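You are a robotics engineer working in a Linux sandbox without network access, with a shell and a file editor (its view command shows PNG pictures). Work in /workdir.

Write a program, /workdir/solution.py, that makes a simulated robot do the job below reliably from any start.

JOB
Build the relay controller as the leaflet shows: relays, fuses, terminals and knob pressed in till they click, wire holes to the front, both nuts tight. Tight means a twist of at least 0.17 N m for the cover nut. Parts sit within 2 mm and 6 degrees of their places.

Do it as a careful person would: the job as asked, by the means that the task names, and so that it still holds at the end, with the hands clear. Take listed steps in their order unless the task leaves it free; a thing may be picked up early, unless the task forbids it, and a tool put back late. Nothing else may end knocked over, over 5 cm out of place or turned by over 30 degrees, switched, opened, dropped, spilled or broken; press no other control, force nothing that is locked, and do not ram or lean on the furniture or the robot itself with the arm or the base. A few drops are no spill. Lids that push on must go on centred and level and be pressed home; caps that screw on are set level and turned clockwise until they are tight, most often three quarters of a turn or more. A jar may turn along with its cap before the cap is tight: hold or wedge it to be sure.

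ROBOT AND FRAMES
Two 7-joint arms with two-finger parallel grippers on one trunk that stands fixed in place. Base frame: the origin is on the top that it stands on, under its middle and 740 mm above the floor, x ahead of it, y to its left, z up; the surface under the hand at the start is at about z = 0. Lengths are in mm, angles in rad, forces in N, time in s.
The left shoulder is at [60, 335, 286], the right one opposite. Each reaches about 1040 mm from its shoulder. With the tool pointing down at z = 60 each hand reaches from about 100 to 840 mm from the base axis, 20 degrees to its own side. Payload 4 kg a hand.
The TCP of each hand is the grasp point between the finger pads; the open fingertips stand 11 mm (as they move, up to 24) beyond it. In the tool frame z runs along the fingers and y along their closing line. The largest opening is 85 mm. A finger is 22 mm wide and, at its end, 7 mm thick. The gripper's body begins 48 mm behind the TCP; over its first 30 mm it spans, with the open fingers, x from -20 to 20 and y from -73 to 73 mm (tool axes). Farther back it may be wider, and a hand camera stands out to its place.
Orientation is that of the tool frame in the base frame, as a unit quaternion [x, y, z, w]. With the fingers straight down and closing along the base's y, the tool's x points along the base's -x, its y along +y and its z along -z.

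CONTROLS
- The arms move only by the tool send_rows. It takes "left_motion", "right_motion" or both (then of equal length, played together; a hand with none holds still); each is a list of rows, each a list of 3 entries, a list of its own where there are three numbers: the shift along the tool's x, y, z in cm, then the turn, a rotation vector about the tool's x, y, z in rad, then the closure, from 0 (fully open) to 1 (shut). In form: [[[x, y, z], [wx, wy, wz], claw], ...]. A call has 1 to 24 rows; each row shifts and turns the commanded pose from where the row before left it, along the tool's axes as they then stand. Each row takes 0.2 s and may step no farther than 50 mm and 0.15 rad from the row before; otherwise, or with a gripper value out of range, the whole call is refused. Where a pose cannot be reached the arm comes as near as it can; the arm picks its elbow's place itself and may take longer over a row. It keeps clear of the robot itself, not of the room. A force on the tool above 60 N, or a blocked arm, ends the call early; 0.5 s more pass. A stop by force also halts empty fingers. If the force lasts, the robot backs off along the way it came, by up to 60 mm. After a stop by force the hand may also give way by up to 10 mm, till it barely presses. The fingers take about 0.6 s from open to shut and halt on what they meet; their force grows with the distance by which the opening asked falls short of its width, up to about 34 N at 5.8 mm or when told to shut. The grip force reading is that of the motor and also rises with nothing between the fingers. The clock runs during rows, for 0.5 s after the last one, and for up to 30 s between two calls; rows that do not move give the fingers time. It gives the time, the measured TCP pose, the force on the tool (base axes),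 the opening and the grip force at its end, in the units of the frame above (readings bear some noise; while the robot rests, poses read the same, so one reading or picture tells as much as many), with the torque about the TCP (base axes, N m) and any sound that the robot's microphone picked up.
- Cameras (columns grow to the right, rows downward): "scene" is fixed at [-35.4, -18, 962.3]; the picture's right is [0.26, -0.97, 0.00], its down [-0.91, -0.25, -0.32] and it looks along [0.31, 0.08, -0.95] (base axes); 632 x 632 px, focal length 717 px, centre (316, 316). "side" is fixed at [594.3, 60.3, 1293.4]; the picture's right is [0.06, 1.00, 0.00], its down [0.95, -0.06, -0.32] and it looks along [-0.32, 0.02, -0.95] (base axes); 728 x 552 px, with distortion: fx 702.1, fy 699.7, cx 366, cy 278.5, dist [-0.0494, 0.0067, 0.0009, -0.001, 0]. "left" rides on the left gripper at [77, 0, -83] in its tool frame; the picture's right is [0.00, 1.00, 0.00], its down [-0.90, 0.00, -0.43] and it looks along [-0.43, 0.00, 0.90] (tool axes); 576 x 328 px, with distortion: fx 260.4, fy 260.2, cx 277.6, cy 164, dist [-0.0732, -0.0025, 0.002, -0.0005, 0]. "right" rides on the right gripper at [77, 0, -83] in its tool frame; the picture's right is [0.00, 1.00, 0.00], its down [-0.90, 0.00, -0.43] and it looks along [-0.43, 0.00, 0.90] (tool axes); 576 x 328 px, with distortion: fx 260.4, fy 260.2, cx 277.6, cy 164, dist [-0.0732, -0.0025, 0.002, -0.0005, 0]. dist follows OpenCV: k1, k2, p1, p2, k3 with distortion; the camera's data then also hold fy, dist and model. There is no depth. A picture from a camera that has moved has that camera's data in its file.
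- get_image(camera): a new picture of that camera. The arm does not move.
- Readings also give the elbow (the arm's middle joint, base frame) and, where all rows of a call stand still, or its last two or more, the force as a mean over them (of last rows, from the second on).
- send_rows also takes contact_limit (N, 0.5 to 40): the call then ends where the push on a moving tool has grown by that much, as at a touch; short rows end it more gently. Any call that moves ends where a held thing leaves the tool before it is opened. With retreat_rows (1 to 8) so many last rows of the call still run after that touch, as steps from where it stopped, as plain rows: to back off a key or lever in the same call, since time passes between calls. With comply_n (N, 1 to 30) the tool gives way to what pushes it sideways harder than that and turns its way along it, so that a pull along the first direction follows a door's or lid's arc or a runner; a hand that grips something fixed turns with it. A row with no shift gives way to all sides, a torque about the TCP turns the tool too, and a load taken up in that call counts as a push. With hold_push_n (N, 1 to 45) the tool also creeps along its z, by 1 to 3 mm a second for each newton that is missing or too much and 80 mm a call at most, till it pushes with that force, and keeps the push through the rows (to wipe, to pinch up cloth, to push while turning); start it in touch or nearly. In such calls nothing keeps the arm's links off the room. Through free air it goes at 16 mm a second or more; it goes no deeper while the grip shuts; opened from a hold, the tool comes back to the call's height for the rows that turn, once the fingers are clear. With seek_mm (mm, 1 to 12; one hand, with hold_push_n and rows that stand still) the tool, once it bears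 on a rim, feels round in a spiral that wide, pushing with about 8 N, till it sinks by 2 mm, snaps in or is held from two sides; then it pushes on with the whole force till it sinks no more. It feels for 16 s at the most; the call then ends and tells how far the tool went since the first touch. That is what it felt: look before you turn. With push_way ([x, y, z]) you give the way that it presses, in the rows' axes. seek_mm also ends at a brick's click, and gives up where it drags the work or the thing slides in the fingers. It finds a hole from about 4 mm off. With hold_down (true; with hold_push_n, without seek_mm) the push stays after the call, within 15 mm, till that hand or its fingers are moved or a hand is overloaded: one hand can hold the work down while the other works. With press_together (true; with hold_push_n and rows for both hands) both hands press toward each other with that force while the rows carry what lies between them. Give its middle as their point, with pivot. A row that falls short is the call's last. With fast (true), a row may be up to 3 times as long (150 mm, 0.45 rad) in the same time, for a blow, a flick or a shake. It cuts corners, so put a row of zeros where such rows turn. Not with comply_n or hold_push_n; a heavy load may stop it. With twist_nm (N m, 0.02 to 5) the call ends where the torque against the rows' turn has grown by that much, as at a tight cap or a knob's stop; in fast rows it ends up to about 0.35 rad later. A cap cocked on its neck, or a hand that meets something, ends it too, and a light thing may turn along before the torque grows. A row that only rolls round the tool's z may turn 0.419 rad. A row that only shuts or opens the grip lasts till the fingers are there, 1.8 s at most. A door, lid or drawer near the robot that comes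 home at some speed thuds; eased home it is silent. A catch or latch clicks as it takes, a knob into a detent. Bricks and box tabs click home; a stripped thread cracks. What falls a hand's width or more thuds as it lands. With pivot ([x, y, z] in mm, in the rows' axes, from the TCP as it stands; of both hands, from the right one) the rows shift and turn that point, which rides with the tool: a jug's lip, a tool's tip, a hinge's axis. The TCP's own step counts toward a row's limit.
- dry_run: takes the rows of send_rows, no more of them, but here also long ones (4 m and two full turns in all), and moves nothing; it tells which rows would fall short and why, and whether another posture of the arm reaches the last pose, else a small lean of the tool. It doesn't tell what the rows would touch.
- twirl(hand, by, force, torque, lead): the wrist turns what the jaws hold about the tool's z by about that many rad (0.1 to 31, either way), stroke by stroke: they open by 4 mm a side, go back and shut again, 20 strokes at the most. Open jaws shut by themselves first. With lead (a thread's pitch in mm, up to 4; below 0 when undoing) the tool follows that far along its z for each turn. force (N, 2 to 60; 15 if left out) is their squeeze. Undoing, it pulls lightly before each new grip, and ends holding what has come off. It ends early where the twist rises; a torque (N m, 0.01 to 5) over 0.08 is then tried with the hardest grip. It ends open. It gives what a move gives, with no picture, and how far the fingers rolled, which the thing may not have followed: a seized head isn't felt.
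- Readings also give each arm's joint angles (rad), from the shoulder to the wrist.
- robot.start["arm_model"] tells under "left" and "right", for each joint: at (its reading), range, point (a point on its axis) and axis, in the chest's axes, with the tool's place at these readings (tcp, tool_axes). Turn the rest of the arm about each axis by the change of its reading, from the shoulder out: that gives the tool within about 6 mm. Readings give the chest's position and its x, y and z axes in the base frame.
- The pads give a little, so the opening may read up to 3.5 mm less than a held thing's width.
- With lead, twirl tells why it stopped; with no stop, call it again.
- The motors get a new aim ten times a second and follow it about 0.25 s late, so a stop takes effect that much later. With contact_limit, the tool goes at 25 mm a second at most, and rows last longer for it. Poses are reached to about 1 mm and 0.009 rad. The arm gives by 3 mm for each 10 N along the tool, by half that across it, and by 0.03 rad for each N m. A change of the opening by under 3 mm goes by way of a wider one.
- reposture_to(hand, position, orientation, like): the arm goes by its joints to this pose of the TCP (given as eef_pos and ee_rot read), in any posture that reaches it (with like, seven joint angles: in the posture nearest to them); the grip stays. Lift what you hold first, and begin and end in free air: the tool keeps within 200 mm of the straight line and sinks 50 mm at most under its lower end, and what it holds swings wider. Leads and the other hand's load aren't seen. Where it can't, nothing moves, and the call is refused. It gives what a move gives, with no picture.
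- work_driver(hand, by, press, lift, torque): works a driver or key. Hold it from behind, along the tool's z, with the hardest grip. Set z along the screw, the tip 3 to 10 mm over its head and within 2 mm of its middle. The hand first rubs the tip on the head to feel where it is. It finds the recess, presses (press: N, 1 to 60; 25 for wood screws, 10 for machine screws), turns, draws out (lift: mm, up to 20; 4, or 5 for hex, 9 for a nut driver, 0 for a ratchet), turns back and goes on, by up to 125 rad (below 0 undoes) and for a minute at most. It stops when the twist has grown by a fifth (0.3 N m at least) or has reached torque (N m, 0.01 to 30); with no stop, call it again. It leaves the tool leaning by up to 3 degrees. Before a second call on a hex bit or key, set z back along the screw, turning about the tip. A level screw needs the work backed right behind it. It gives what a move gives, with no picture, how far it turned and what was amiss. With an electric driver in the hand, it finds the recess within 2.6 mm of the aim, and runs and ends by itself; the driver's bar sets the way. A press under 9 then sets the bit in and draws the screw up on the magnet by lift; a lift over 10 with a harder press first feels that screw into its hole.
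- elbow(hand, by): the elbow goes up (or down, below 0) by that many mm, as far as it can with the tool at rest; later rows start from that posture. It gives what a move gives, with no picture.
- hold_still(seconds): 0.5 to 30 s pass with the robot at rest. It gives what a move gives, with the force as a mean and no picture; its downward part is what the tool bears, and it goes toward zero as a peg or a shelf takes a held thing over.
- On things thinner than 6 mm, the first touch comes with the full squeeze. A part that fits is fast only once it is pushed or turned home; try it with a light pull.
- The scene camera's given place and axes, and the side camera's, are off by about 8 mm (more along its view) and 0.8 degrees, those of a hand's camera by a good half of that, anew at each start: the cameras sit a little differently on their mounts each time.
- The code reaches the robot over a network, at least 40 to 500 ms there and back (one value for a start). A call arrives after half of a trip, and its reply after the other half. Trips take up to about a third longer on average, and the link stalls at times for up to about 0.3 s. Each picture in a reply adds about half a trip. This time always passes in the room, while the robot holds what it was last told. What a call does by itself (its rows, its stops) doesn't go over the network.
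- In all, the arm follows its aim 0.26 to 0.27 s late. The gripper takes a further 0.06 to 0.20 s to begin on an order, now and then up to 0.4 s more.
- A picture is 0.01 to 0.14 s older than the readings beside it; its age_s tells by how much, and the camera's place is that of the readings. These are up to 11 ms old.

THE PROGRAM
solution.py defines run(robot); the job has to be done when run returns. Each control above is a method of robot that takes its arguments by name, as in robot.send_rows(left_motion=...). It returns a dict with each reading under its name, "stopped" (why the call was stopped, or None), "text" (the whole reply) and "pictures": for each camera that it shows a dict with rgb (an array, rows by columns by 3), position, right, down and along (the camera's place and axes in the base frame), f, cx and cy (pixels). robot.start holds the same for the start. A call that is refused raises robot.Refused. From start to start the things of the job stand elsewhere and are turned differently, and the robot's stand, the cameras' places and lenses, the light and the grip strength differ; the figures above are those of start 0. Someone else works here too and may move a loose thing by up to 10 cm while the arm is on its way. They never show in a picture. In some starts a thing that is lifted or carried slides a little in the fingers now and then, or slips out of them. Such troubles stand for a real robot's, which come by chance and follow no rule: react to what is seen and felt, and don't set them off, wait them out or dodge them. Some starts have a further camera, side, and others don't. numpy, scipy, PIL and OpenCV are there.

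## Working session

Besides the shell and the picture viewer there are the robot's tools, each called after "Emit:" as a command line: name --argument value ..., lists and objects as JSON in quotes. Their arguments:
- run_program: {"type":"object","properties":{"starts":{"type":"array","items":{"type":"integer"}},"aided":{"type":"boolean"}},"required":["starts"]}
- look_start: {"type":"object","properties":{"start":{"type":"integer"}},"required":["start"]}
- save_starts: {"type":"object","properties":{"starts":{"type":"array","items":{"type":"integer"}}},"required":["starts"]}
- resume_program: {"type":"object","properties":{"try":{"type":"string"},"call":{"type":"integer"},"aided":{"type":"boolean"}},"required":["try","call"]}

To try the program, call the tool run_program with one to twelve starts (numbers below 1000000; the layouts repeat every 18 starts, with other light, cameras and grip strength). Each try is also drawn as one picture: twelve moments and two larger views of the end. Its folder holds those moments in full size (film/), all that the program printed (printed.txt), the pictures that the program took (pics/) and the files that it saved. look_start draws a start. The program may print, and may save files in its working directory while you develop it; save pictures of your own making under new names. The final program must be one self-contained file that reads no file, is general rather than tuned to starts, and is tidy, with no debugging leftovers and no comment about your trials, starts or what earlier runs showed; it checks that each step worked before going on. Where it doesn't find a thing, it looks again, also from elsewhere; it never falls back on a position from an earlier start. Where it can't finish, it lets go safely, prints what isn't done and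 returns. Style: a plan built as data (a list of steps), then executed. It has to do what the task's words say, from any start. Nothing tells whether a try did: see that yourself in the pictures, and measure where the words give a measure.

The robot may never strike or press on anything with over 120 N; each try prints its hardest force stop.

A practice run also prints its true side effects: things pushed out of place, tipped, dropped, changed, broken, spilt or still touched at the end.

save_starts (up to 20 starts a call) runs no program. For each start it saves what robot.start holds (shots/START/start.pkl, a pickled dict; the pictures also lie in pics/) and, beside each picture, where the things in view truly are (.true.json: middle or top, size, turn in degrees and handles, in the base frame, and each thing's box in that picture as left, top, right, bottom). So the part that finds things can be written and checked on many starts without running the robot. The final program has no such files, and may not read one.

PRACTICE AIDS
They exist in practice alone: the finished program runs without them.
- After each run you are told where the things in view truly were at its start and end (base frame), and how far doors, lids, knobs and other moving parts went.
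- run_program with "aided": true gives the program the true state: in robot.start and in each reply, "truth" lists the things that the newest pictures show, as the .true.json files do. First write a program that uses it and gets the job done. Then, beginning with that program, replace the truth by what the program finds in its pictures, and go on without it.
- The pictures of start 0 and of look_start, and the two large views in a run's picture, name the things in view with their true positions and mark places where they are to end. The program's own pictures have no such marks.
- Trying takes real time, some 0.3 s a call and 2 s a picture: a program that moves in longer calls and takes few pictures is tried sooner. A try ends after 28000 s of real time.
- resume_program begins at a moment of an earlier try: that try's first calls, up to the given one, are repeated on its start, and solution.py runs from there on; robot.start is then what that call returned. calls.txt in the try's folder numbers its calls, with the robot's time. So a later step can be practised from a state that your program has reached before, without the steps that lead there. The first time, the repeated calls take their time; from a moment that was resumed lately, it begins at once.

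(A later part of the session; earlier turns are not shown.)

```bash
cd /workdir && wc -l src/*.py && cat src/a_geometry.py src/b_models.py
```

```text
   107 src/a_geometry.py
   244 src/b_models.py
   316 src/c_vision.py
   378 src/d_scene.py
   241 src/e_hand.py
   170 src/f_grips.py
    18 src/g_plan.py
   500 src/h_job.py
    12 src/i_run.py
   104 src/v0.py
    42 src/x_debug.py
  2132 total
import copy
from collections import namedtuple
from contextlib import suppress
from functools import lru_cache
from itertools import compress

import cv2
import numpy as np
from scipy.linalg import eigh
from scipy.spatial import ConvexHull
from scipy.spatial.transform import Rotation

# ---------------------------------------------------------------- geometry

X, Y, Z = np.eye(3)
inv = np.linalg.inv
norm = np.linalg.norm
rad = np.radians


class Trouble(Exception):
    """An attempt at a step has failed; the step may be tried again."""


class Blocked(Trouble):
    """An arm does not get to a pose."""


def unit(v):
    return v / np.sqrt((v * v).sum(-1, keepdims=True) + 1e-18)


def turn(vector):
    return Rotation.from_rotvec(vector).as_matrix()


def turn_vector(R):
    return Rotation.from_matrix(R[:3, :3]).as_rotvec()


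def frame(position=(0, 0, 0), R=np.eye(3)):
    T = np.eye(4)
    T[:3, :3] = R
    T[:3, 3] = position
    return T


def level(position, yaw):
    return frame(position, turn(yaw * Z))


def shifted(T, by):
    T = T.copy()
    T[:3, 3] += by
    return T


def apply(T, points):
    return np.asarray(points, float) @ T[:3, :3].T + T[:3, 3]


def yaw_of(T):
    return np.arctan2(T[1, 0] - T[0, 1], T[0, 0] + T[1, 1])


def tilt_of(T):
    return np.arccos(np.clip(T[2, 2], -1, 1))


def gap(A, B):
    """Distance and angle between two poses."""
    return norm(A[:3, 3] - B[:3, 3]), norm(turn_vector(A[:3, :3].T @ B[:3, :3]))


def swing(a, b):
    """The least rotation that takes direction a to direction b."""
    axis = np.cross(a, b)
    return turn(unit(axis) * np.arctan2(norm(axis), a @ b))


def downward(yaw, lean=0.0):
    """Tool pointing down; at yaw 0 its camera is on the robot's side. Lean lifts the camera."""
    return turn(yaw * Z) @ turn((np.pi + lean) * Y)


def between(A, B, pace, extra=0.0):
    """Poses from A to B, a row apart. The tool turns about the vertical the short way plus extra."""
    spin = yaw_of(B[:3, :3] @ A[:3, :3].T) + extra
    rest = turn_vector(turn(-spin * Z) @ B[:3, :3] @ A[:3, :3].T)
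    way = B[:3, 3] - A[:3, 3]
    n = int(np.ceil(max(norm(way) / pace, (abs(spin) + norm(rest)) / 0.145, 1)))
    return [frame(A[:3, 3] + k * way, turn(k * spin * Z) @ turn(k * rest) @ A[:3, :3]) for k in np.arange(1, n + 1) / n]


def skin(solids, step):
    """Points about a step apart all over the surface of convex solids."""
    points = []
    for solid in solids:
        for triangle in solid[ConvexHull(solid).simplices]:
            first = norm(np.roll(triangle, 1, 0) - np.roll(triangle, -1, 0), axis=1).argmin()
            a, b, c = np.roll(triangle, -first, 0)
            u, v = np.meshgrid(*(np.linspace(0, 1, int(length / step) + 2)
                                 for length in (max(norm(b - a), norm(c - a)), norm(c - b))))
            points.append(a + np.outer(u, b - a) + np.outer(u * v, c - b))
    points = np.vstack(points)
    thinned = points[np.unique(np.round(points / step).astype(int), axis=0, return_index=True)[1]]
    return np.vstack([thinned, *solids])

# ---------------------------------------------------------------- models of the parts
# A part's frame: origin under the middle of its body, x to the controller's back, z up.


class Shape:
    """The edges that a thing shows in pictures, and the boxes and upright rods that it fills."""

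    def __init__(self, step=1.5):
        self.step = step
        self.edges = np.zeros((0, 13))  # point, direction, normals of both faces, drawn on one face
        self.boxes, self.rods = [], []

    def line(self, a, b, face, other, drawn=False):
        a, b = np.array(a, float), np.array(b, float)
        length = norm(b - a)
        n = max(1, int((length - 1) / self.step))
        shares = (0.5 + (np.arange(n) + 0.5) / n * (length - 1)) / length
        rows = [[*(a + k * (b - a)), *unit(b - a), *face, *other, drawn] for k in shares]
        self.edges = np.vstack([self.edges, rows])
        return self

    def patch(self, middle, u, v):
        """A rectangle on a face, given by its two half sides; u x v points out of the face."""
        middle = np.array(middle, float)
        for a, b in ((u, v), (-u, v), (v, u), (-v, u)):
            self.line(middle + a - b, middle + a + b, unit(np.cross(u, v)), unit(a), True)
        return self

    def ring(self, x, y, radius, z, face=Z, drawn=True):
        n = int(np.clip(2 * np.pi * radius / self.step, 8, 36))
        outs = [np.array([np.cos(a), np.sin(a), 0]) for a in np.arange(n) * 2 * np.pi / n]
        rows = [[*(radius * o + (x, y, z)), *np.cross(Z, o), *face, *o, drawn] for o in outs]
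        self.edges = np.vstack([self.edges, rows])
        return self

    def box(self, x, y, dx, dy, low, high, foot=True):
        self.boxes.append([[x - dx / 2, y - dy / 2, low], [x + dx / 2, y + dy / 2, high]])
        half_x, half_y = dx / 2 * X, dy / 2 * Y
        for a, b in ((half_x, half_y), (half_y, -half_x), (-half_x, -half_y), (-half_y, half_x)):
            m = a + (x, y, 0)
            self.line(m - b + high * Z, m + b + high * Z, Z, unit(a))
            if foot:
                self.line(m - b + low * Z, m + b + low * Z, -Z, unit(a))
            if foot and high - low > 5:
                self.line(m + b + low * Z, m + b + high * Z, unit(a), unit(b))
        return self

    def rod(self, x, y, radius, low, high):
        self.rods.append([x, y, radius, low, high])
        return self.ring(x, y, radius, high, Z, False).ring(x, y, radius, low, -Z, False)

    def blades(self, places):
        for x, y in places:
            for face in (X, -X):
                for side in (Y, -Y):
                    self.line(side + (x, y, -4), side + (x, y, 0), face, side, True)
        return self

    def joined(self, other, at):
        """This shape with another one standing at a place in it."""
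        both = Shape(self.step)
        both.edges = np.vstack([self.edges, other.edges + np.r_[at, np.zeros(10)]])
        both.boxes = self.boxes + [np.add(box, at) for box in other.boxes]
        both.rods = self.rods + [np.add(rod, [at[0], at[1], 0, at[2], at[2]]) for rod in other.rods]
        return both

    def hulls(self):
        """The corner points of each solid."""
        around = np.arange(12) * np.pi / 6
        return [corners(*box) for box in self.boxes] + [
            np.array([(x + r * np.cos(a), y + r * np.sin(a), z) for a in around for z in (low, high)])
            for x, y, r, low, high in self.rods]

    def hides(self, eye, points):
        ways = unit(eye - points)
        ways[abs(ways) < 1e-9] = 1e-9
        hidden = np.zeros(len(points), bool)
        for low, high in self.boxes:
            a, b = (np.add(low, 0.05) - points) / ways, (np.add(high, -0.05) - points) / ways
            hidden |= np.maximum(a, b).min(1) > np.maximum(np.minimum(a, b).max(1), 0) + 0.1
        flat = (ways[:, :2] ** 2).sum(1)
        for x, y, r, low, high in self.rods:
            off = points[:, :2] - (x, y)
            mid = -(off * ways[:, :2]).sum(1) / flat
            half = np.sqrt(np.maximum(mid ** 2 - ((off ** 2).sum(1) - (r - 0.05) ** 2) / flat, 0))
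            a, b = (low + 0.05 - points[:, 2]) / ways[:, 2], (high - 0.05 - points[:, 2]) / ways[:, 2]
            enter = np.maximum(np.maximum(mid - half, np.minimum(a, b)), 0)
            hidden |= np.minimum(mid + half, np.maximum(a, b)) > enter + 0.1
        return hidden

    def seen_from(self, eye):
        """Visible edge points, their directions and, on the outline, the outward direction."""
        rows = [self.edges]
        for x, y, r, low, high in self.rods:
            towards = np.arctan2(eye[1] - y, eye[0] - x)
            angle = np.arccos(r / max(np.hypot(eye[0] - x, eye[1] - y), r))
            heights = np.arange(low + 1, high - 0.5, self.step)
            for c, s in ((np.cos(a), np.sin(a)) for a in (towards + angle, towards - angle)):
                row = [x + r * c, y + r * s, 0, 0, 0, 1, np.cos(towards), np.sin(towards), 0, c, s, 0, 2]
                rows.append(row + np.outer(heights, np.arange(13) == 2))
        rows = np.vstack(rows)
        sight = unit(eye - rows[:, :3])
        a, b, drawn = (sight * rows[:, 6:9]).sum(1), (sight * rows[:, 9:12]).sum(1), rows[:, 12]
        near, far = np.maximum(a, b), np.minimum(a, b)
        shown = np.where(drawn > 0, a > 0.15, (near > 0.15) & ((far < 0) | (far > 0.2)))
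        shown &= ~self.hides(eye, rows[:, :3])
        outline = (drawn == 2) | ((drawn == 0) & (far < 0))
        across = np.cross(rows[:, 3:6], sight)
        side = np.sign((across * (rows[:, 9:12] + (drawn == 0)[:, None] * rows[:, 6:9])).sum(1))
        return rows[shown, :3], rows[shown, 3:6], (across * (side * outline)[:, None])[shown]


def corners(low, high):
    return np.array([(x, y, z) for x in (low[0], high[0]) for y in (low[1], high[1]) for z in (low[2], high[2])])


PINS = [(36, 52), (36, -52), (-36, 62), (-36, -62)]
STUDS = [(0, 68), (0, -68)]
SHAFT = (0, -38)
PIN_TOP, STUD_TOP, SHAFT_TOP, SOCKET_TOP, NUT_COLLAR = 19.0, 69.0, 57.0, 9.0, 5.3
SOCKETS = {"relay": [(0, -9), (0, 18), (0, 45)], "blue fuse": [(36, -30)], "red fuse": [(36, 0)],
           "green terminal": [(-35, -26), (-35, 26)], "supply terminal": [(35, 30)]}
SIZES = {"spacer": (12, 12, 12), "nut": (24, 24, 14), "knob": (20.8, 20.8, 16.3), "relay": (16, 20, 29),
         "blue fuse": (9, 20, 25), "red fuse": (9, 20, 25), "green terminal": (14, 28, 26),
         "supply terminal": (14, 16.5, 26), "board": (92, 148, 9), "cover": (104, 160, 58)}
BLADES = {"relay": [(x, y) for x in (-3, 3) for y in (-5, 0, 5)], "blue fuse": [(0, -5), (0, 5)], "red fuse": [(0, -5), (0, 5)],
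          "green terminal": [(0, y) for y in (-7.7, -2.6, 2.6, 7.7)], "supply terminal": [(0, -2.6), (0, 2.6)]}
BLADE_LENGTH = 5.0
WIRE_HOLES = {"green terminal": (-9.75, -3.25, 3.25, 9.75), "supply terminal": (-3.6, 3.6)}
ROUND = ("spacer", "nut", "knob")


def plate_shape():
    shape = Shape(2.5).box(0, 0, 116, 174, -8, 0, foot=False)
    shape.line((-54, -30, 0), (-54, 30, 0), Z, X, True)
    for x, y in PINS:
        shape.rod(x, y, 2.4, 0, PIN_TOP)
    for x, y in STUDS:
        shape.rod(x, y, 2.9, 0, STUD_TOP)
    return shape


def board_shape():
    """The board's origin is on its upper face."""
    shape = Shape(2.5).box(0, 0, 92, 148, -1.6, 0, foot=False)
    for places, radius in ((PINS, 2.85), (STUDS, 3.5)):
        for x, y in places:
            shape.ring(x, y, radius, 0)
    for kind, places in SOCKETS.items():
        dx, dy, _ = SIZES[kind]
        for x, y in places:
            shape.box(x, y, dx + 4.7, dy + 4.7, 0, SOCKET_TOP)
    return shape.box(*SHAFT, 14, 14, 0, 12).rod(*SHAFT, 3, 12, SHAFT_TOP)


def cover_shape():
    shape = Shape(3.0).box(0, 0, 104, 160, 0, 28.5).box(0, 0, 45, 160, 28.5, 58)
    shape.patch((0, 16, 58), 15 * X, 33 * Y).ring(*SHAFT, 4, 58)
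    for x, y in STUDS:
        shape.ring(x, y, 3.5, 58)
    for kind, places in SOCKETS.items():
        dx, dy, _ = SIZES[kind]
        for x, y in places if kind != "relay" else ():
            shape.patch((x, y, 28.5), (dx / 2 + 1.5) * X, (dy / 2 + 1.5) * Y)
    return shape


def small_shape(kind):
    dx, dy, dz = SIZES[kind]
    if kind in ROUND:
        shape = Shape().rod(0, 0, 6.7, 0, NUT_COLLAR) if kind == "nut" else Shape()
        shape.rod(0, 0, dx / 2, NUT_COLLAR * (kind == "nut"), dz)
        return shape.ring(0, 0, 7.2 if kind == "knob" else 3, dz).ring(0, 0, 3, 0, -Z)
    shape = Shape().box(0, 0, dx, dy, 0, dz)
    for y in WIRE_HOLES.get(kind, ()):
        shape.patch((-dx / 2, y, 19), 2.4 * Z, 1.9 * Y).ring(1.5, y, 2.1, dz)
    return shape.blades(BLADES[kind])


@lru_cache(None)
def patterns_of(kind):
    """What tells a plug-in part's sides apart: its screws or lettering, its wire holes and its blades.
    Each pattern is a grid of points, which of them lie on a mark, and the directions from which it shows."""
    dx, dy, dz = SIZES[kind]
    across, along = (np.arange(1.25 - size / 2, size / 2 - 1, 0.5) for size in (dx, dy))

    def pattern(xs, zs, marks, half_size, normals):
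        points = np.stack(np.meshgrid(xs, along, zs), -1).reshape(-1, 3)
        return points, (abs(points[:, None] - marks) < half_size).all(2).any(1), np.array(normals)

    holes = WIRE_HOLES.get(kind)
    patterns = [pattern([row], [-4, -3, -2], [(x, y, -3) for x, y in BLADES[kind]], 1.4, [X, -X])
                for row in {x for x, _ in BLADES[kind]}]
    if not holes:
        return patterns + [pattern(across, [dz], [(0, 0, dz)], (dx / 4, 4.5, 1), [Z])]
    return patterns + [pattern(across, [dz], [(1.5, y, dz) for y in holes], 1.9, [Z]),
                       pattern([-dx / 2], np.arange(12, dz - 1), [(-dx / 2, y, 19) for y in holes], (1, 1.9, 2.4), [-X])]


SHAPES = {kind: small_shape(kind) for kind in SIZES if kind not in ("board", "cover")}
SHAPES.update(plate=plate_shape(), board=board_shape(), cover=cover_shape())


@lru_cache(None)
def assembly(fitted):
    """The plate with the fitted parts, given as (kind, place)."""
    shape = SHAPES["plate"]
    for kind, place in fitted:
        shape = shape.joined(SHAPES[kind], place)
    return shape


def fingertip(opening):
    """How far the fingertips stand beyond the TCP."""
    return np.sqrt(57.15 ** 2 - (opening / 2 - 5) ** 2) - 33.15


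def gripper_solids(opening):
    """The corner points of the convex pieces of a gripper and its wrist, in the tool frame."""
    tip, inner = fingertip(opening), opening / 2
    outlines = [(11, [(inner, tip), (inner + 7.3, tip), (inner + 7.3, tip - 38), (inner, tip - 38)]),
                (11, [(inner + 7, tip - 6.5), (inner + 12.5, tip - 6.5), (inner + 12.5, tip - 40), (inner + 7, tip - 40)]),
                (14, [(inner + 1, tip - 38), (inner + 13, tip - 39), (inner + 30, tip - 44), (inner + 31, tip - 55)]),
                (19, [(inner + 1, tip - 42), (inner + 14, tip - 42), (20, -80), (7, -80)]),
                (19, [(inner + 20, tip - 47), (inner + 31, tip - 47), (68, -68), (68, -92), (50, -88)])]
    solids = [np.array([(x, s * y, z) for x in (-half, half) for y, z in outline])
              for half, outline in outlines for s in (1, -1)]
    return solids + [corners((-20, -36, -80), (20, 36, -48)), corners((-40, -42, -150), (40, 42, -80)),
                     corners((-58, -20, -125), (-38, 20, -78)), corners((38, -17, -120), (98, 17, -80)),
                     corners((-48, -48, -360), (48, 48, -150))]


@lru_cache(None)
def gripper_skin(opening):
    """Surface points of the fingers, and of the rest of the gripper."""
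    solids = gripper_solids(opening)
    return skin(solids[:10], 3), np.vstack([skin(solids[10:-1], 8), skin(solids[-1:], 20)])


@lru_cache(None)
def shape_skin(shape, step):
    return skin(shape.hulls(), step)
```

```bash
cd /workdir && cat src/c_vision.py
```

```text
# ---------------------------------------------------------------- pictures

MOUNT = frame((77, 0, -83), np.array([(0, 1, 0), (-0.9029, 0, -0.4298), (-0.4298, 0, 0.9029)]).T)
GAMMA = 2.2
LYING = np.array([0, 0, 0.5, 30, 30, 0.01])  # how far a pose may be off: three turns, three shifts
STANDING = np.array([0, 0, 0.5, 30, 30, 30])
FREE = np.array([0.5, 0.5, 0.5, 30, 30, 30])


def ramp(values, low, high):
    return np.clip((values - low) / (high - low), 0, 1)


def filled(shape, outlines):
    mask = np.zeros(shape, np.uint8)
    for outline in outlines:
        cv2.fillConvexPoly(mask, cv2.convexHull(np.round(outline).astype(np.int32)), 1)
    return mask


class View:
    """A picture from a hand camera. The lens object holds that camera's calibration."""

    def __init__(self, picture, lens, opening):
        self.lens, self.opening = lens, opening
        self.rgb = np.array(picture["rgb"], np.uint8)
        self.light = cv2.GaussianBlur((self.rgb / np.float32(255)) ** GAMMA, (0, 0), 0.6)
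        u, _, v = np.linalg.svd(np.array([picture[axis] for axis in ("right", "down", "along")], float).T)
        self.tool = frame(picture["position"], u @ v) @ inv(MOUNT)
        self.focal = np.array([picture["f"], picture.get("fy", picture["f"])], float)
        self.centre = np.array([picture["cx"], picture["cy"]], float)
        self.warp = np.array(picture.get("dist", np.zeros(5)), float)
        self.size = np.array(self.rgb.shape[1::-1])
        fingers = [apply(self.tool_pose, solid) for solid in gripper_solids(opening)[:10]]
        self.inside = np.pad(np.ones(self.size[::-1] - 6, bool), 3)
        self.clear = self.inside & ~self.covered(fingers, lens.doubt)
        self.cache, self.floor = {}, None

    @property
    def tool_pose(self):
        return shifted(self.tool, self.lens.offset)

    @property
    def pose(self):
        return self.tool_pose @ self.lens.mount

    @property
    def eye(self):
        return self.pose[:3, 3]

    def distort(self, xy):
        k1, k2, p1, p2, k3 = self.warp
        x, y = xy[..., 0], xy[..., 1]
        r = np.minimum(x * x + y * y, 3)
        gain = 1 + r * (k1 + r * (k2 + r * k3))
        return np.stack([x * gain + 2 * p1 * x * y + p2 * (r + 2 * x * x),
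                         y * gain + 2 * p2 * x * y + p1 * (r + 2 * y * y)], -1)

    def project(self, points):
        pose = self.pose
        q = (points - pose[:3, 3]) @ pose[:3, :3]
        return self.distort(q[..., :2] / np.maximum(q[..., 2:], 5)) * self.focal + self.centre

    def ray(self, pixels):
        xy = seen = (np.asarray(pixels, float) - self.centre) / self.focal
        for _ in range(8):
            xy = xy + seen - self.distort(xy)
        return unit(np.concatenate([xy, np.ones_like(xy[..., :1])], -1) @ self.pose[:3, :3].T)

    def at_height(self, pixels, z):
        ray = self.ray(pixels)
        return self.eye + ray * (z - self.eye[2]) / np.minimum(ray[..., 2:], -0.05)

    def pick(self, image, pixels):
        index = np.minimum(np.maximum(pixels + 0.5, 0), self.size - 1).astype(int)
        return image[index[..., 1], index[..., 0]]

    def shows(self, points):
        return self.pick(self.clear, self.project(points)) & self.unhidden(points)

    def unhidden(self, points):
        """Which points the floor, if there is one, leaves in sight."""
        if self.floor is None:
            return True
        way = points + unit(self.eye - points) * np.array([3, 6, 10, 16, 24, 34, 46])[:, None, None]
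        return (way[..., 2] > self.floor[cells(way)] - 1).all(0)

    def covered(self, solids, margin):
        mask = filled(self.size[::-1], [self.project(solid) for solid in solids])
        return cv2.dilate(mask, np.ones((2 * margin + 1,) * 2, np.uint8)) > 0

    def without(self, solids, margin=2, floor=None):
        """The same picture with these solids masked out; a floor (a height map) hides what is behind its steps."""
        view = copy.copy(self)
        view.clear, view.floor = self.clear & ~self.covered(solids, margin), floor
        return view

    def without_edges(self, placed):
        """The same picture with the edges of these known things, given as (shape, pose), masked out."""
        marks = np.zeros(self.clear.shape, np.uint8)
        for shape, T in placed:
            for pixel, normal in zip(*self.edges_of(shape, T)[1:3]):
                cv2.line(marks, *((pixel + side * normal[::-1] * (1, -1)).round().astype(int).tolist() for side in (-4, 4)), 1, 2)
        view = copy.copy(self)
        view.clear = self.clear & (marks == 0)
        return view

    def with_fingers(self):
        """The same picture with nothing masked out, to see what lies between the fingers."""
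        view = copy.copy(self)
        view.clear = self.inside
        return view

    def colour(self, name):
        """How much each pixel looks like that colour, from 0 to 1."""
        if not self.cache:
            balanced = cv2.GaussianBlur(self.rgb / np.float32(255), (0, 0), 0.6) * self.lens.balance
            hsv = cv2.split(cv2.cvtColor(balanced, cv2.COLOR_RGB2HSV))
            self.cache.update({key: (255 * rule(*hsv)).astype(np.uint8) for key, rule in COLOURS.items()})
        return self.cache[name] / np.float32(255)

    def evidence(self, colour, low, high):
        """For 16 outward directions, how well each pixel of a cut-out suits an inner edge, then an outline."""
        cut = np.ix_(*(np.clip(np.arange(low[i], high[i]), 0, self.size[i] - 1) for i in (1, 0)))
        dv, du = np.gradient(cv2.GaussianBlur(self.rgb[cut].astype(np.float32), (0, 0), 0.9), axis=(0, 1))
        uu, uv, vv = (du * du).sum(2), (du * dv).sum(2), (dv * dv).sum(2)
        peak = cv2.dilate(np.sqrt(uu + vv), np.ones((5, 5))) + 4
        slopes = [np.sqrt(np.maximum(c * c * uu + 2 * c * s * uv + s * s * vv, 0)) for c, s in COMPASS[:8]]
        edges = np.stack([np.maximum(slopes[i] - 0.6 * slopes[i - 4], 0) / peak for i in range(8)] * 2)
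        if colour is None:
            return np.concatenate([edges, edges])
        dv, du = np.gradient(cv2.GaussianBlur(self.colour(colour)[cut], (0, 0), 1.2))
        steps = np.stack([np.clip(-4 * (c * du + s * dv), -0.5, 1) for c, s in COMPASS])
        return np.concatenate([edges, 0.6 * (edges + steps)])

    def likeness(self, points, marked):
        """How well the marked ones of these points stand out from the rest in the picture, from -1 to 1."""
        colours = cv2.remap(self.rgb, self.project(points)[None].astype(np.float32), None, cv2.INTER_LINEAR)[0]
        odd = norm(colours - np.median(colours[~marked], 0), axis=1)
        spread = np.cov(odd, marked)
        return spread[0, 1] / np.sqrt((spread[0, 0] + 9) * spread[1, 1])

    def edges_of(self, shape, T):
        """Visible edge points: in the room, in the picture, their normals there, and outline flags."""
        points, directions, outward = shape.seen_from(apply(inv(T), self.eye))
        points = apply(T, points)
        pixels, ahead, beside = self.project(points + np.array([0 * outward, directions, outward]) @ T[:3, :3].T / 10)
        normals = unit(ahead - pixels)[:, ::-1] * (1, -1)
        normals[((beside - pixels) * normals).sum(1) < 0] *= -1
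        keep = self.pick(self.clear, pixels) & self.unhidden(points)
        return points[keep], pixels[keep], normals[keep], outward.any(1)[keep]

    def misfit(self, shape, T, reach):
        """Edge points, their distance (px) from the picture's edges, its change per mm, and weights."""
        points, pixels, normals, _ = self.edges_of(shape, T)
        if not len(points):
            return points, np.zeros(0), np.zeros((0, 3)), np.zeros(0)
        steps = np.arange(-reach - 1, reach + 1.01, 0.5)
        across = pixels[:, None] + normals[:, None] * steps[:, None]
        along = 0.7 * normals[:, None, ::-1] * (1, -1)
        profile = sum(cv2.remap(self.light, (across + s * along).astype(np.float32), None, cv2.INTER_CUBIC)
                      for s in (1, -1)) / 2
        slope = norm(profile[:, 2:] - profile[:, :-2], axis=2)
        shown = 255 * np.maximum(profile, 0) ** (1 / GAMMA)
        contrast = norm(shown[:, 3:-1] - shown[:, 1:-3], axis=2)
        peaks = (slope[:, 1:-1] >= slope[:, 2:]) & (slope[:, 1:-1] > slope[:, :-2])
        merit = peaks * np.minimum(contrast, 15 + contrast / 3) * np.exp(-(steps[2:-2] / reach) ** 2)
        i, k = np.arange(len(points)), merit.argmax(1)
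        a, b, c = slope[i, k], slope[i, k + 1], slope[i, k + 2]
        weights = ramp(contrast[i, k], 3, 18) * peaks[i, k]
        found = steps[k + 2] + np.clip(0.25 * (a - c) / np.minimum(a - 2 * b + c, -1e-9), -0.5, 0.5)
        change = ((self.project(points + 0.01 * np.eye(3)[:, None]) - pixels) * normals).sum(2).T
        return points, -found, change / 0.01, weights


class Lens:
    """What has been learned of one hand camera: its true mount and its colour balance."""

    def __init__(self):
        self.mount = MOUNT
        self.offset = np.zeros(3)  # of the tool's reading from where the camera's data put the tool
        self.balance = np.ones(3, np.float32)
        self.doubt = 14  # pixels kept clear around the fingers

    def balance_on(self, views, plate):
        """The dark mat around the plate serves as a grey card."""
        ring = apply(plate, [(x, y, -8) for x in range(-90, 91, 5) for y in range(-115, 116, 5) if abs(x) > 70 or abs(y) > 100])
        pixels = np.vstack([view.pick(view.rgb, view.project(ring[view.shows(ring)])) for view in views])
        grey = pixels[(np.ptp(pixels, axis=1) < 0.25 * pixels.max(1)) & (pixels.max(1) < 135)]
        if len(grey) > 50:
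            middle = np.median(grey, 0)
            self.balance = ((78 * middle.mean()) ** 0.5 / middle).astype(np.float32)
        for view in views:
            view.cache.clear()


def hue_near(hue, middle, width):
    return ramp(abs((hue - middle + 180) % 360 - 180), width + 6, width - 2)


COMPASS = np.array([(np.cos(a), np.sin(a)) for a in np.arange(16) * np.pi / 8], np.float32)
COLOURS = {
    "orange": lambda h, s, v: hue_near(h, 31, 11) * ramp(s, 0.3, 0.48) * ramp(v, 0.1, 0.18),
    "stripe": lambda h, s, v: hue_near(h, 20, 12) * ramp(s, 0.2, 0.4) * ramp(v, 0.25, 0.4),
    "red": lambda h, s, v: hue_near(h, 0, 11) * ramp(s, 0.3, 0.48) * ramp(v, 0.1, 0.18),
    "green": lambda h, s, v: hue_near(h, 130, 32) * ramp(s, 0.14, 0.3) * ramp(v, 0.08, 0.16),
    "blue": lambda h, s, v: hue_near(h, 232, 17) * ramp(s, 0.2, 0.4) * ramp(v, 0.1, 0.18),
    "pink": lambda h, s, v: hue_near(h, 0, 22) * ramp(s, 0.06, 0.12) * ramp(s, 0.42, 0.34) * ramp(v, 0.4, 0.5),
    "pale": lambda h, s, v: ramp(v, 0.33, 0.5) * np.maximum(ramp(s, 0.16, 0.08), hue_near(h, 60, 35) * ramp(s, 0.32, 0.24)),
    "grey": lambda h, s, v: ramp(v, 0.48, 0.4) * ramp(s, 0.22, 0.14),
    "black": lambda h, s, v: ramp(v, 0.28, 0.18) * ramp(s * v, 0.08, 0.05),
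}
COLOUR_OF = {"spacer": "pale", "nut": None, "knob": "black", "relay": "orange", "blue fuse": "blue",
             "red fuse": "red", "green terminal": "green", "supply terminal": "black", "board": None,
             "cover": "pale", "plate": None}


def blobs(mask, least):
    """The pixel lists of a mask's connected patches."""
    count, labels, stats, _ = cv2.connectedComponentsWithStats(mask.astype(np.uint8))
    return [np.argwhere(labels[y:y + h, x:x + w] == i)[:, ::-1] + (x, y)
            for i, (x, y, w, h, area) in enumerate(stats) if i and area >= least]


def moved_by(T, twist):
    return frame(T[:3, 3] + twist[3:], turn(twist[:3]) @ T[:3, :3])


def robust(misses, weights, reach):
    return weights / (1 + (misses / max(0.35, reach / 4)) ** 2)


def fit(views, shape, T, slack, reaches=(4, 3, 2, 2, 2), axes=np.eye(3)):
    """The pose near T at which the shape's edges lie on those of the pictures."""
    basis = np.kron(np.eye(2), axes) * slack
    state = np.zeros(6)
    for reach in reaches:
        H, g = 0.5 * np.eye(6), 0.5 * state
        for view in views:
            points, misses, change, weights = view.misfit(shape, T, reach)
            J = np.hstack([np.cross(points - T[:3, 3], change), change]) @ basis
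            weights = robust(misses, weights, reach)
            H, g = H + J.T @ (J * weights[:, None]), g + J.T @ (weights * misses)
        step = -np.linalg.solve(H, g)
        state, T = state + step, moved_by(T, basis @ step)
    return T


def borne_edges(views, shape, T):
    """For each visible edge point: how well the pictures bear it out, and the direction in which it fixes the shape."""
    misfits = [view.misfit(shape, T, 2) for view in views]
    return (np.concatenate([[]] + [np.sqrt(weights) * ramp(abs(misses), 1.1, 0.5) for _, misses, _, weights in misfits]),
            np.vstack([np.zeros((0, 3))] + [unit(change) for _, _, change, _ in misfits]))


def support(views, shape, T):
    """The share of the shape's visible edges that the pictures bear out."""
    borne, _ = borne_edges(views, shape, T)
    return float(borne.sum() / max(len(borne), 20))


def weakest_support(views, shape, T):
    """That share in the direction in which it is least; it is low where a shape merely lies along a straight edge."""
    borne, ways = borne_edges(views, shape, T)
    spare = (0.05 * len(borne) + 1) * np.eye(3)
    return eigh(ways.T @ (ways * borne[:, None]) + spare * borne.sum() / max(len(borne), 20), ways.T @ ways + spare)[0][0]


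def match(views, shape, colour, poses, radius, axes=np.eye(3)[:2]):
    """Slides each pose along two axes to where it suits the pictures best; gives (score, pose), best first."""
    middle = np.mean([apply(T, shape.edges[:, :3].mean(0)) for T in poses], 0)
    step = min((norm(middle - view.eye) / view.focal[0] for view in views), default=1.0)
    reach = np.arange(-np.ceil(radius / step), np.ceil(radius / step) + 1) * step
    shifts = np.stack(np.meshgrid(reach, reach), -1).reshape(-1, 2) @ axes
    totals, counts = np.zeros((len(poses), len(shifts))), np.full(len(poses), 10.0)
    for view in views:
        edges = [view.edges_of(shape, T) for T in poses]
        everywhere = np.vstack([pixels for _, pixels, _, _ in edges])
        if not len(everywhere):
            continue
        moves = np.round(np.clip(view.project(middle + shifts) - view.project(middle), -99, 99)).astype(int)
        low = (everywhere.min(0) + moves.min(0)).astype(int) - 4
        maps = view.evidence(colour, low, (everywhere.max(0) + moves.max(0)).astype(int) + 5)
        strides = np.array([1, maps.shape[2]])
        for i, (_, pixels, normals, outline) in enumerate(edges):
            way = np.round(np.arctan2(normals[:, 1], normals[:, 0]) * 8 / np.pi).astype(int) % 16 + 16 * outline
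            index = way * maps[0].size + (np.round(pixels).astype(int) - low) @ strides
            totals[i] += maps.ravel()[index[:, None] + moves @ strides].sum(0)
            counts[i] += len(pixels)
    found = [(total.max() / count, shifted(T, shifts[total.argmax()])) for total, count, T in zip(totals, counts, poses)]
    return sorted(found, key=lambda entry: -entry[0])


def calibrate(lens, views, shape, seen, height):
    """Fits a camera's mount and the pose of a level thing at a known height to what several views suggest."""
    marks = np.vstack(shape.hulls())
    sightings = [apply(inv(view.pose) @ T, marks) for view, T in zip(views, seen)]
    T = shifted(seen[0], (height - seen[0][2, 3]) * Z)
    for reach in (0, 0, 0, 5, 4, 3, 3, 2, 2, 2):
        H, g = np.diag([1e3] * 3 + [0.01] * 3 + [1e12, 1e12, 1, 0.001, 0.001, 1e9]), np.zeros(12)
        for view, sighting in zip(views, sightings):
            if reach:
                points, misses, change, weights = view.misfit(shape, T, reach)
                weights = robust(misses, weights, reach)
            else:
                points, change = np.repeat(apply(T, marks), 3, 0), np.tile(np.eye(3), (len(marks), 1))
                misses = (apply(T, marks) - apply(view.pose, sighting)).ravel()
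                weights = np.ones(len(misses))
            R = view.pose[:3, :3]
            J = np.hstack([-np.cross(points - view.eye, change) @ R, -change @ R,
                           np.cross(points - T[:3, 3], change), change])
            H, g = H + J.T @ (J * weights[:, None]), g + J.T @ (weights * misses)
        step = -np.linalg.solve(H, g)
        lens.mount, T = lens.mount @ frame(step[3:6], turn(step[:3])), moved_by(T, step[6:])
    return T
```

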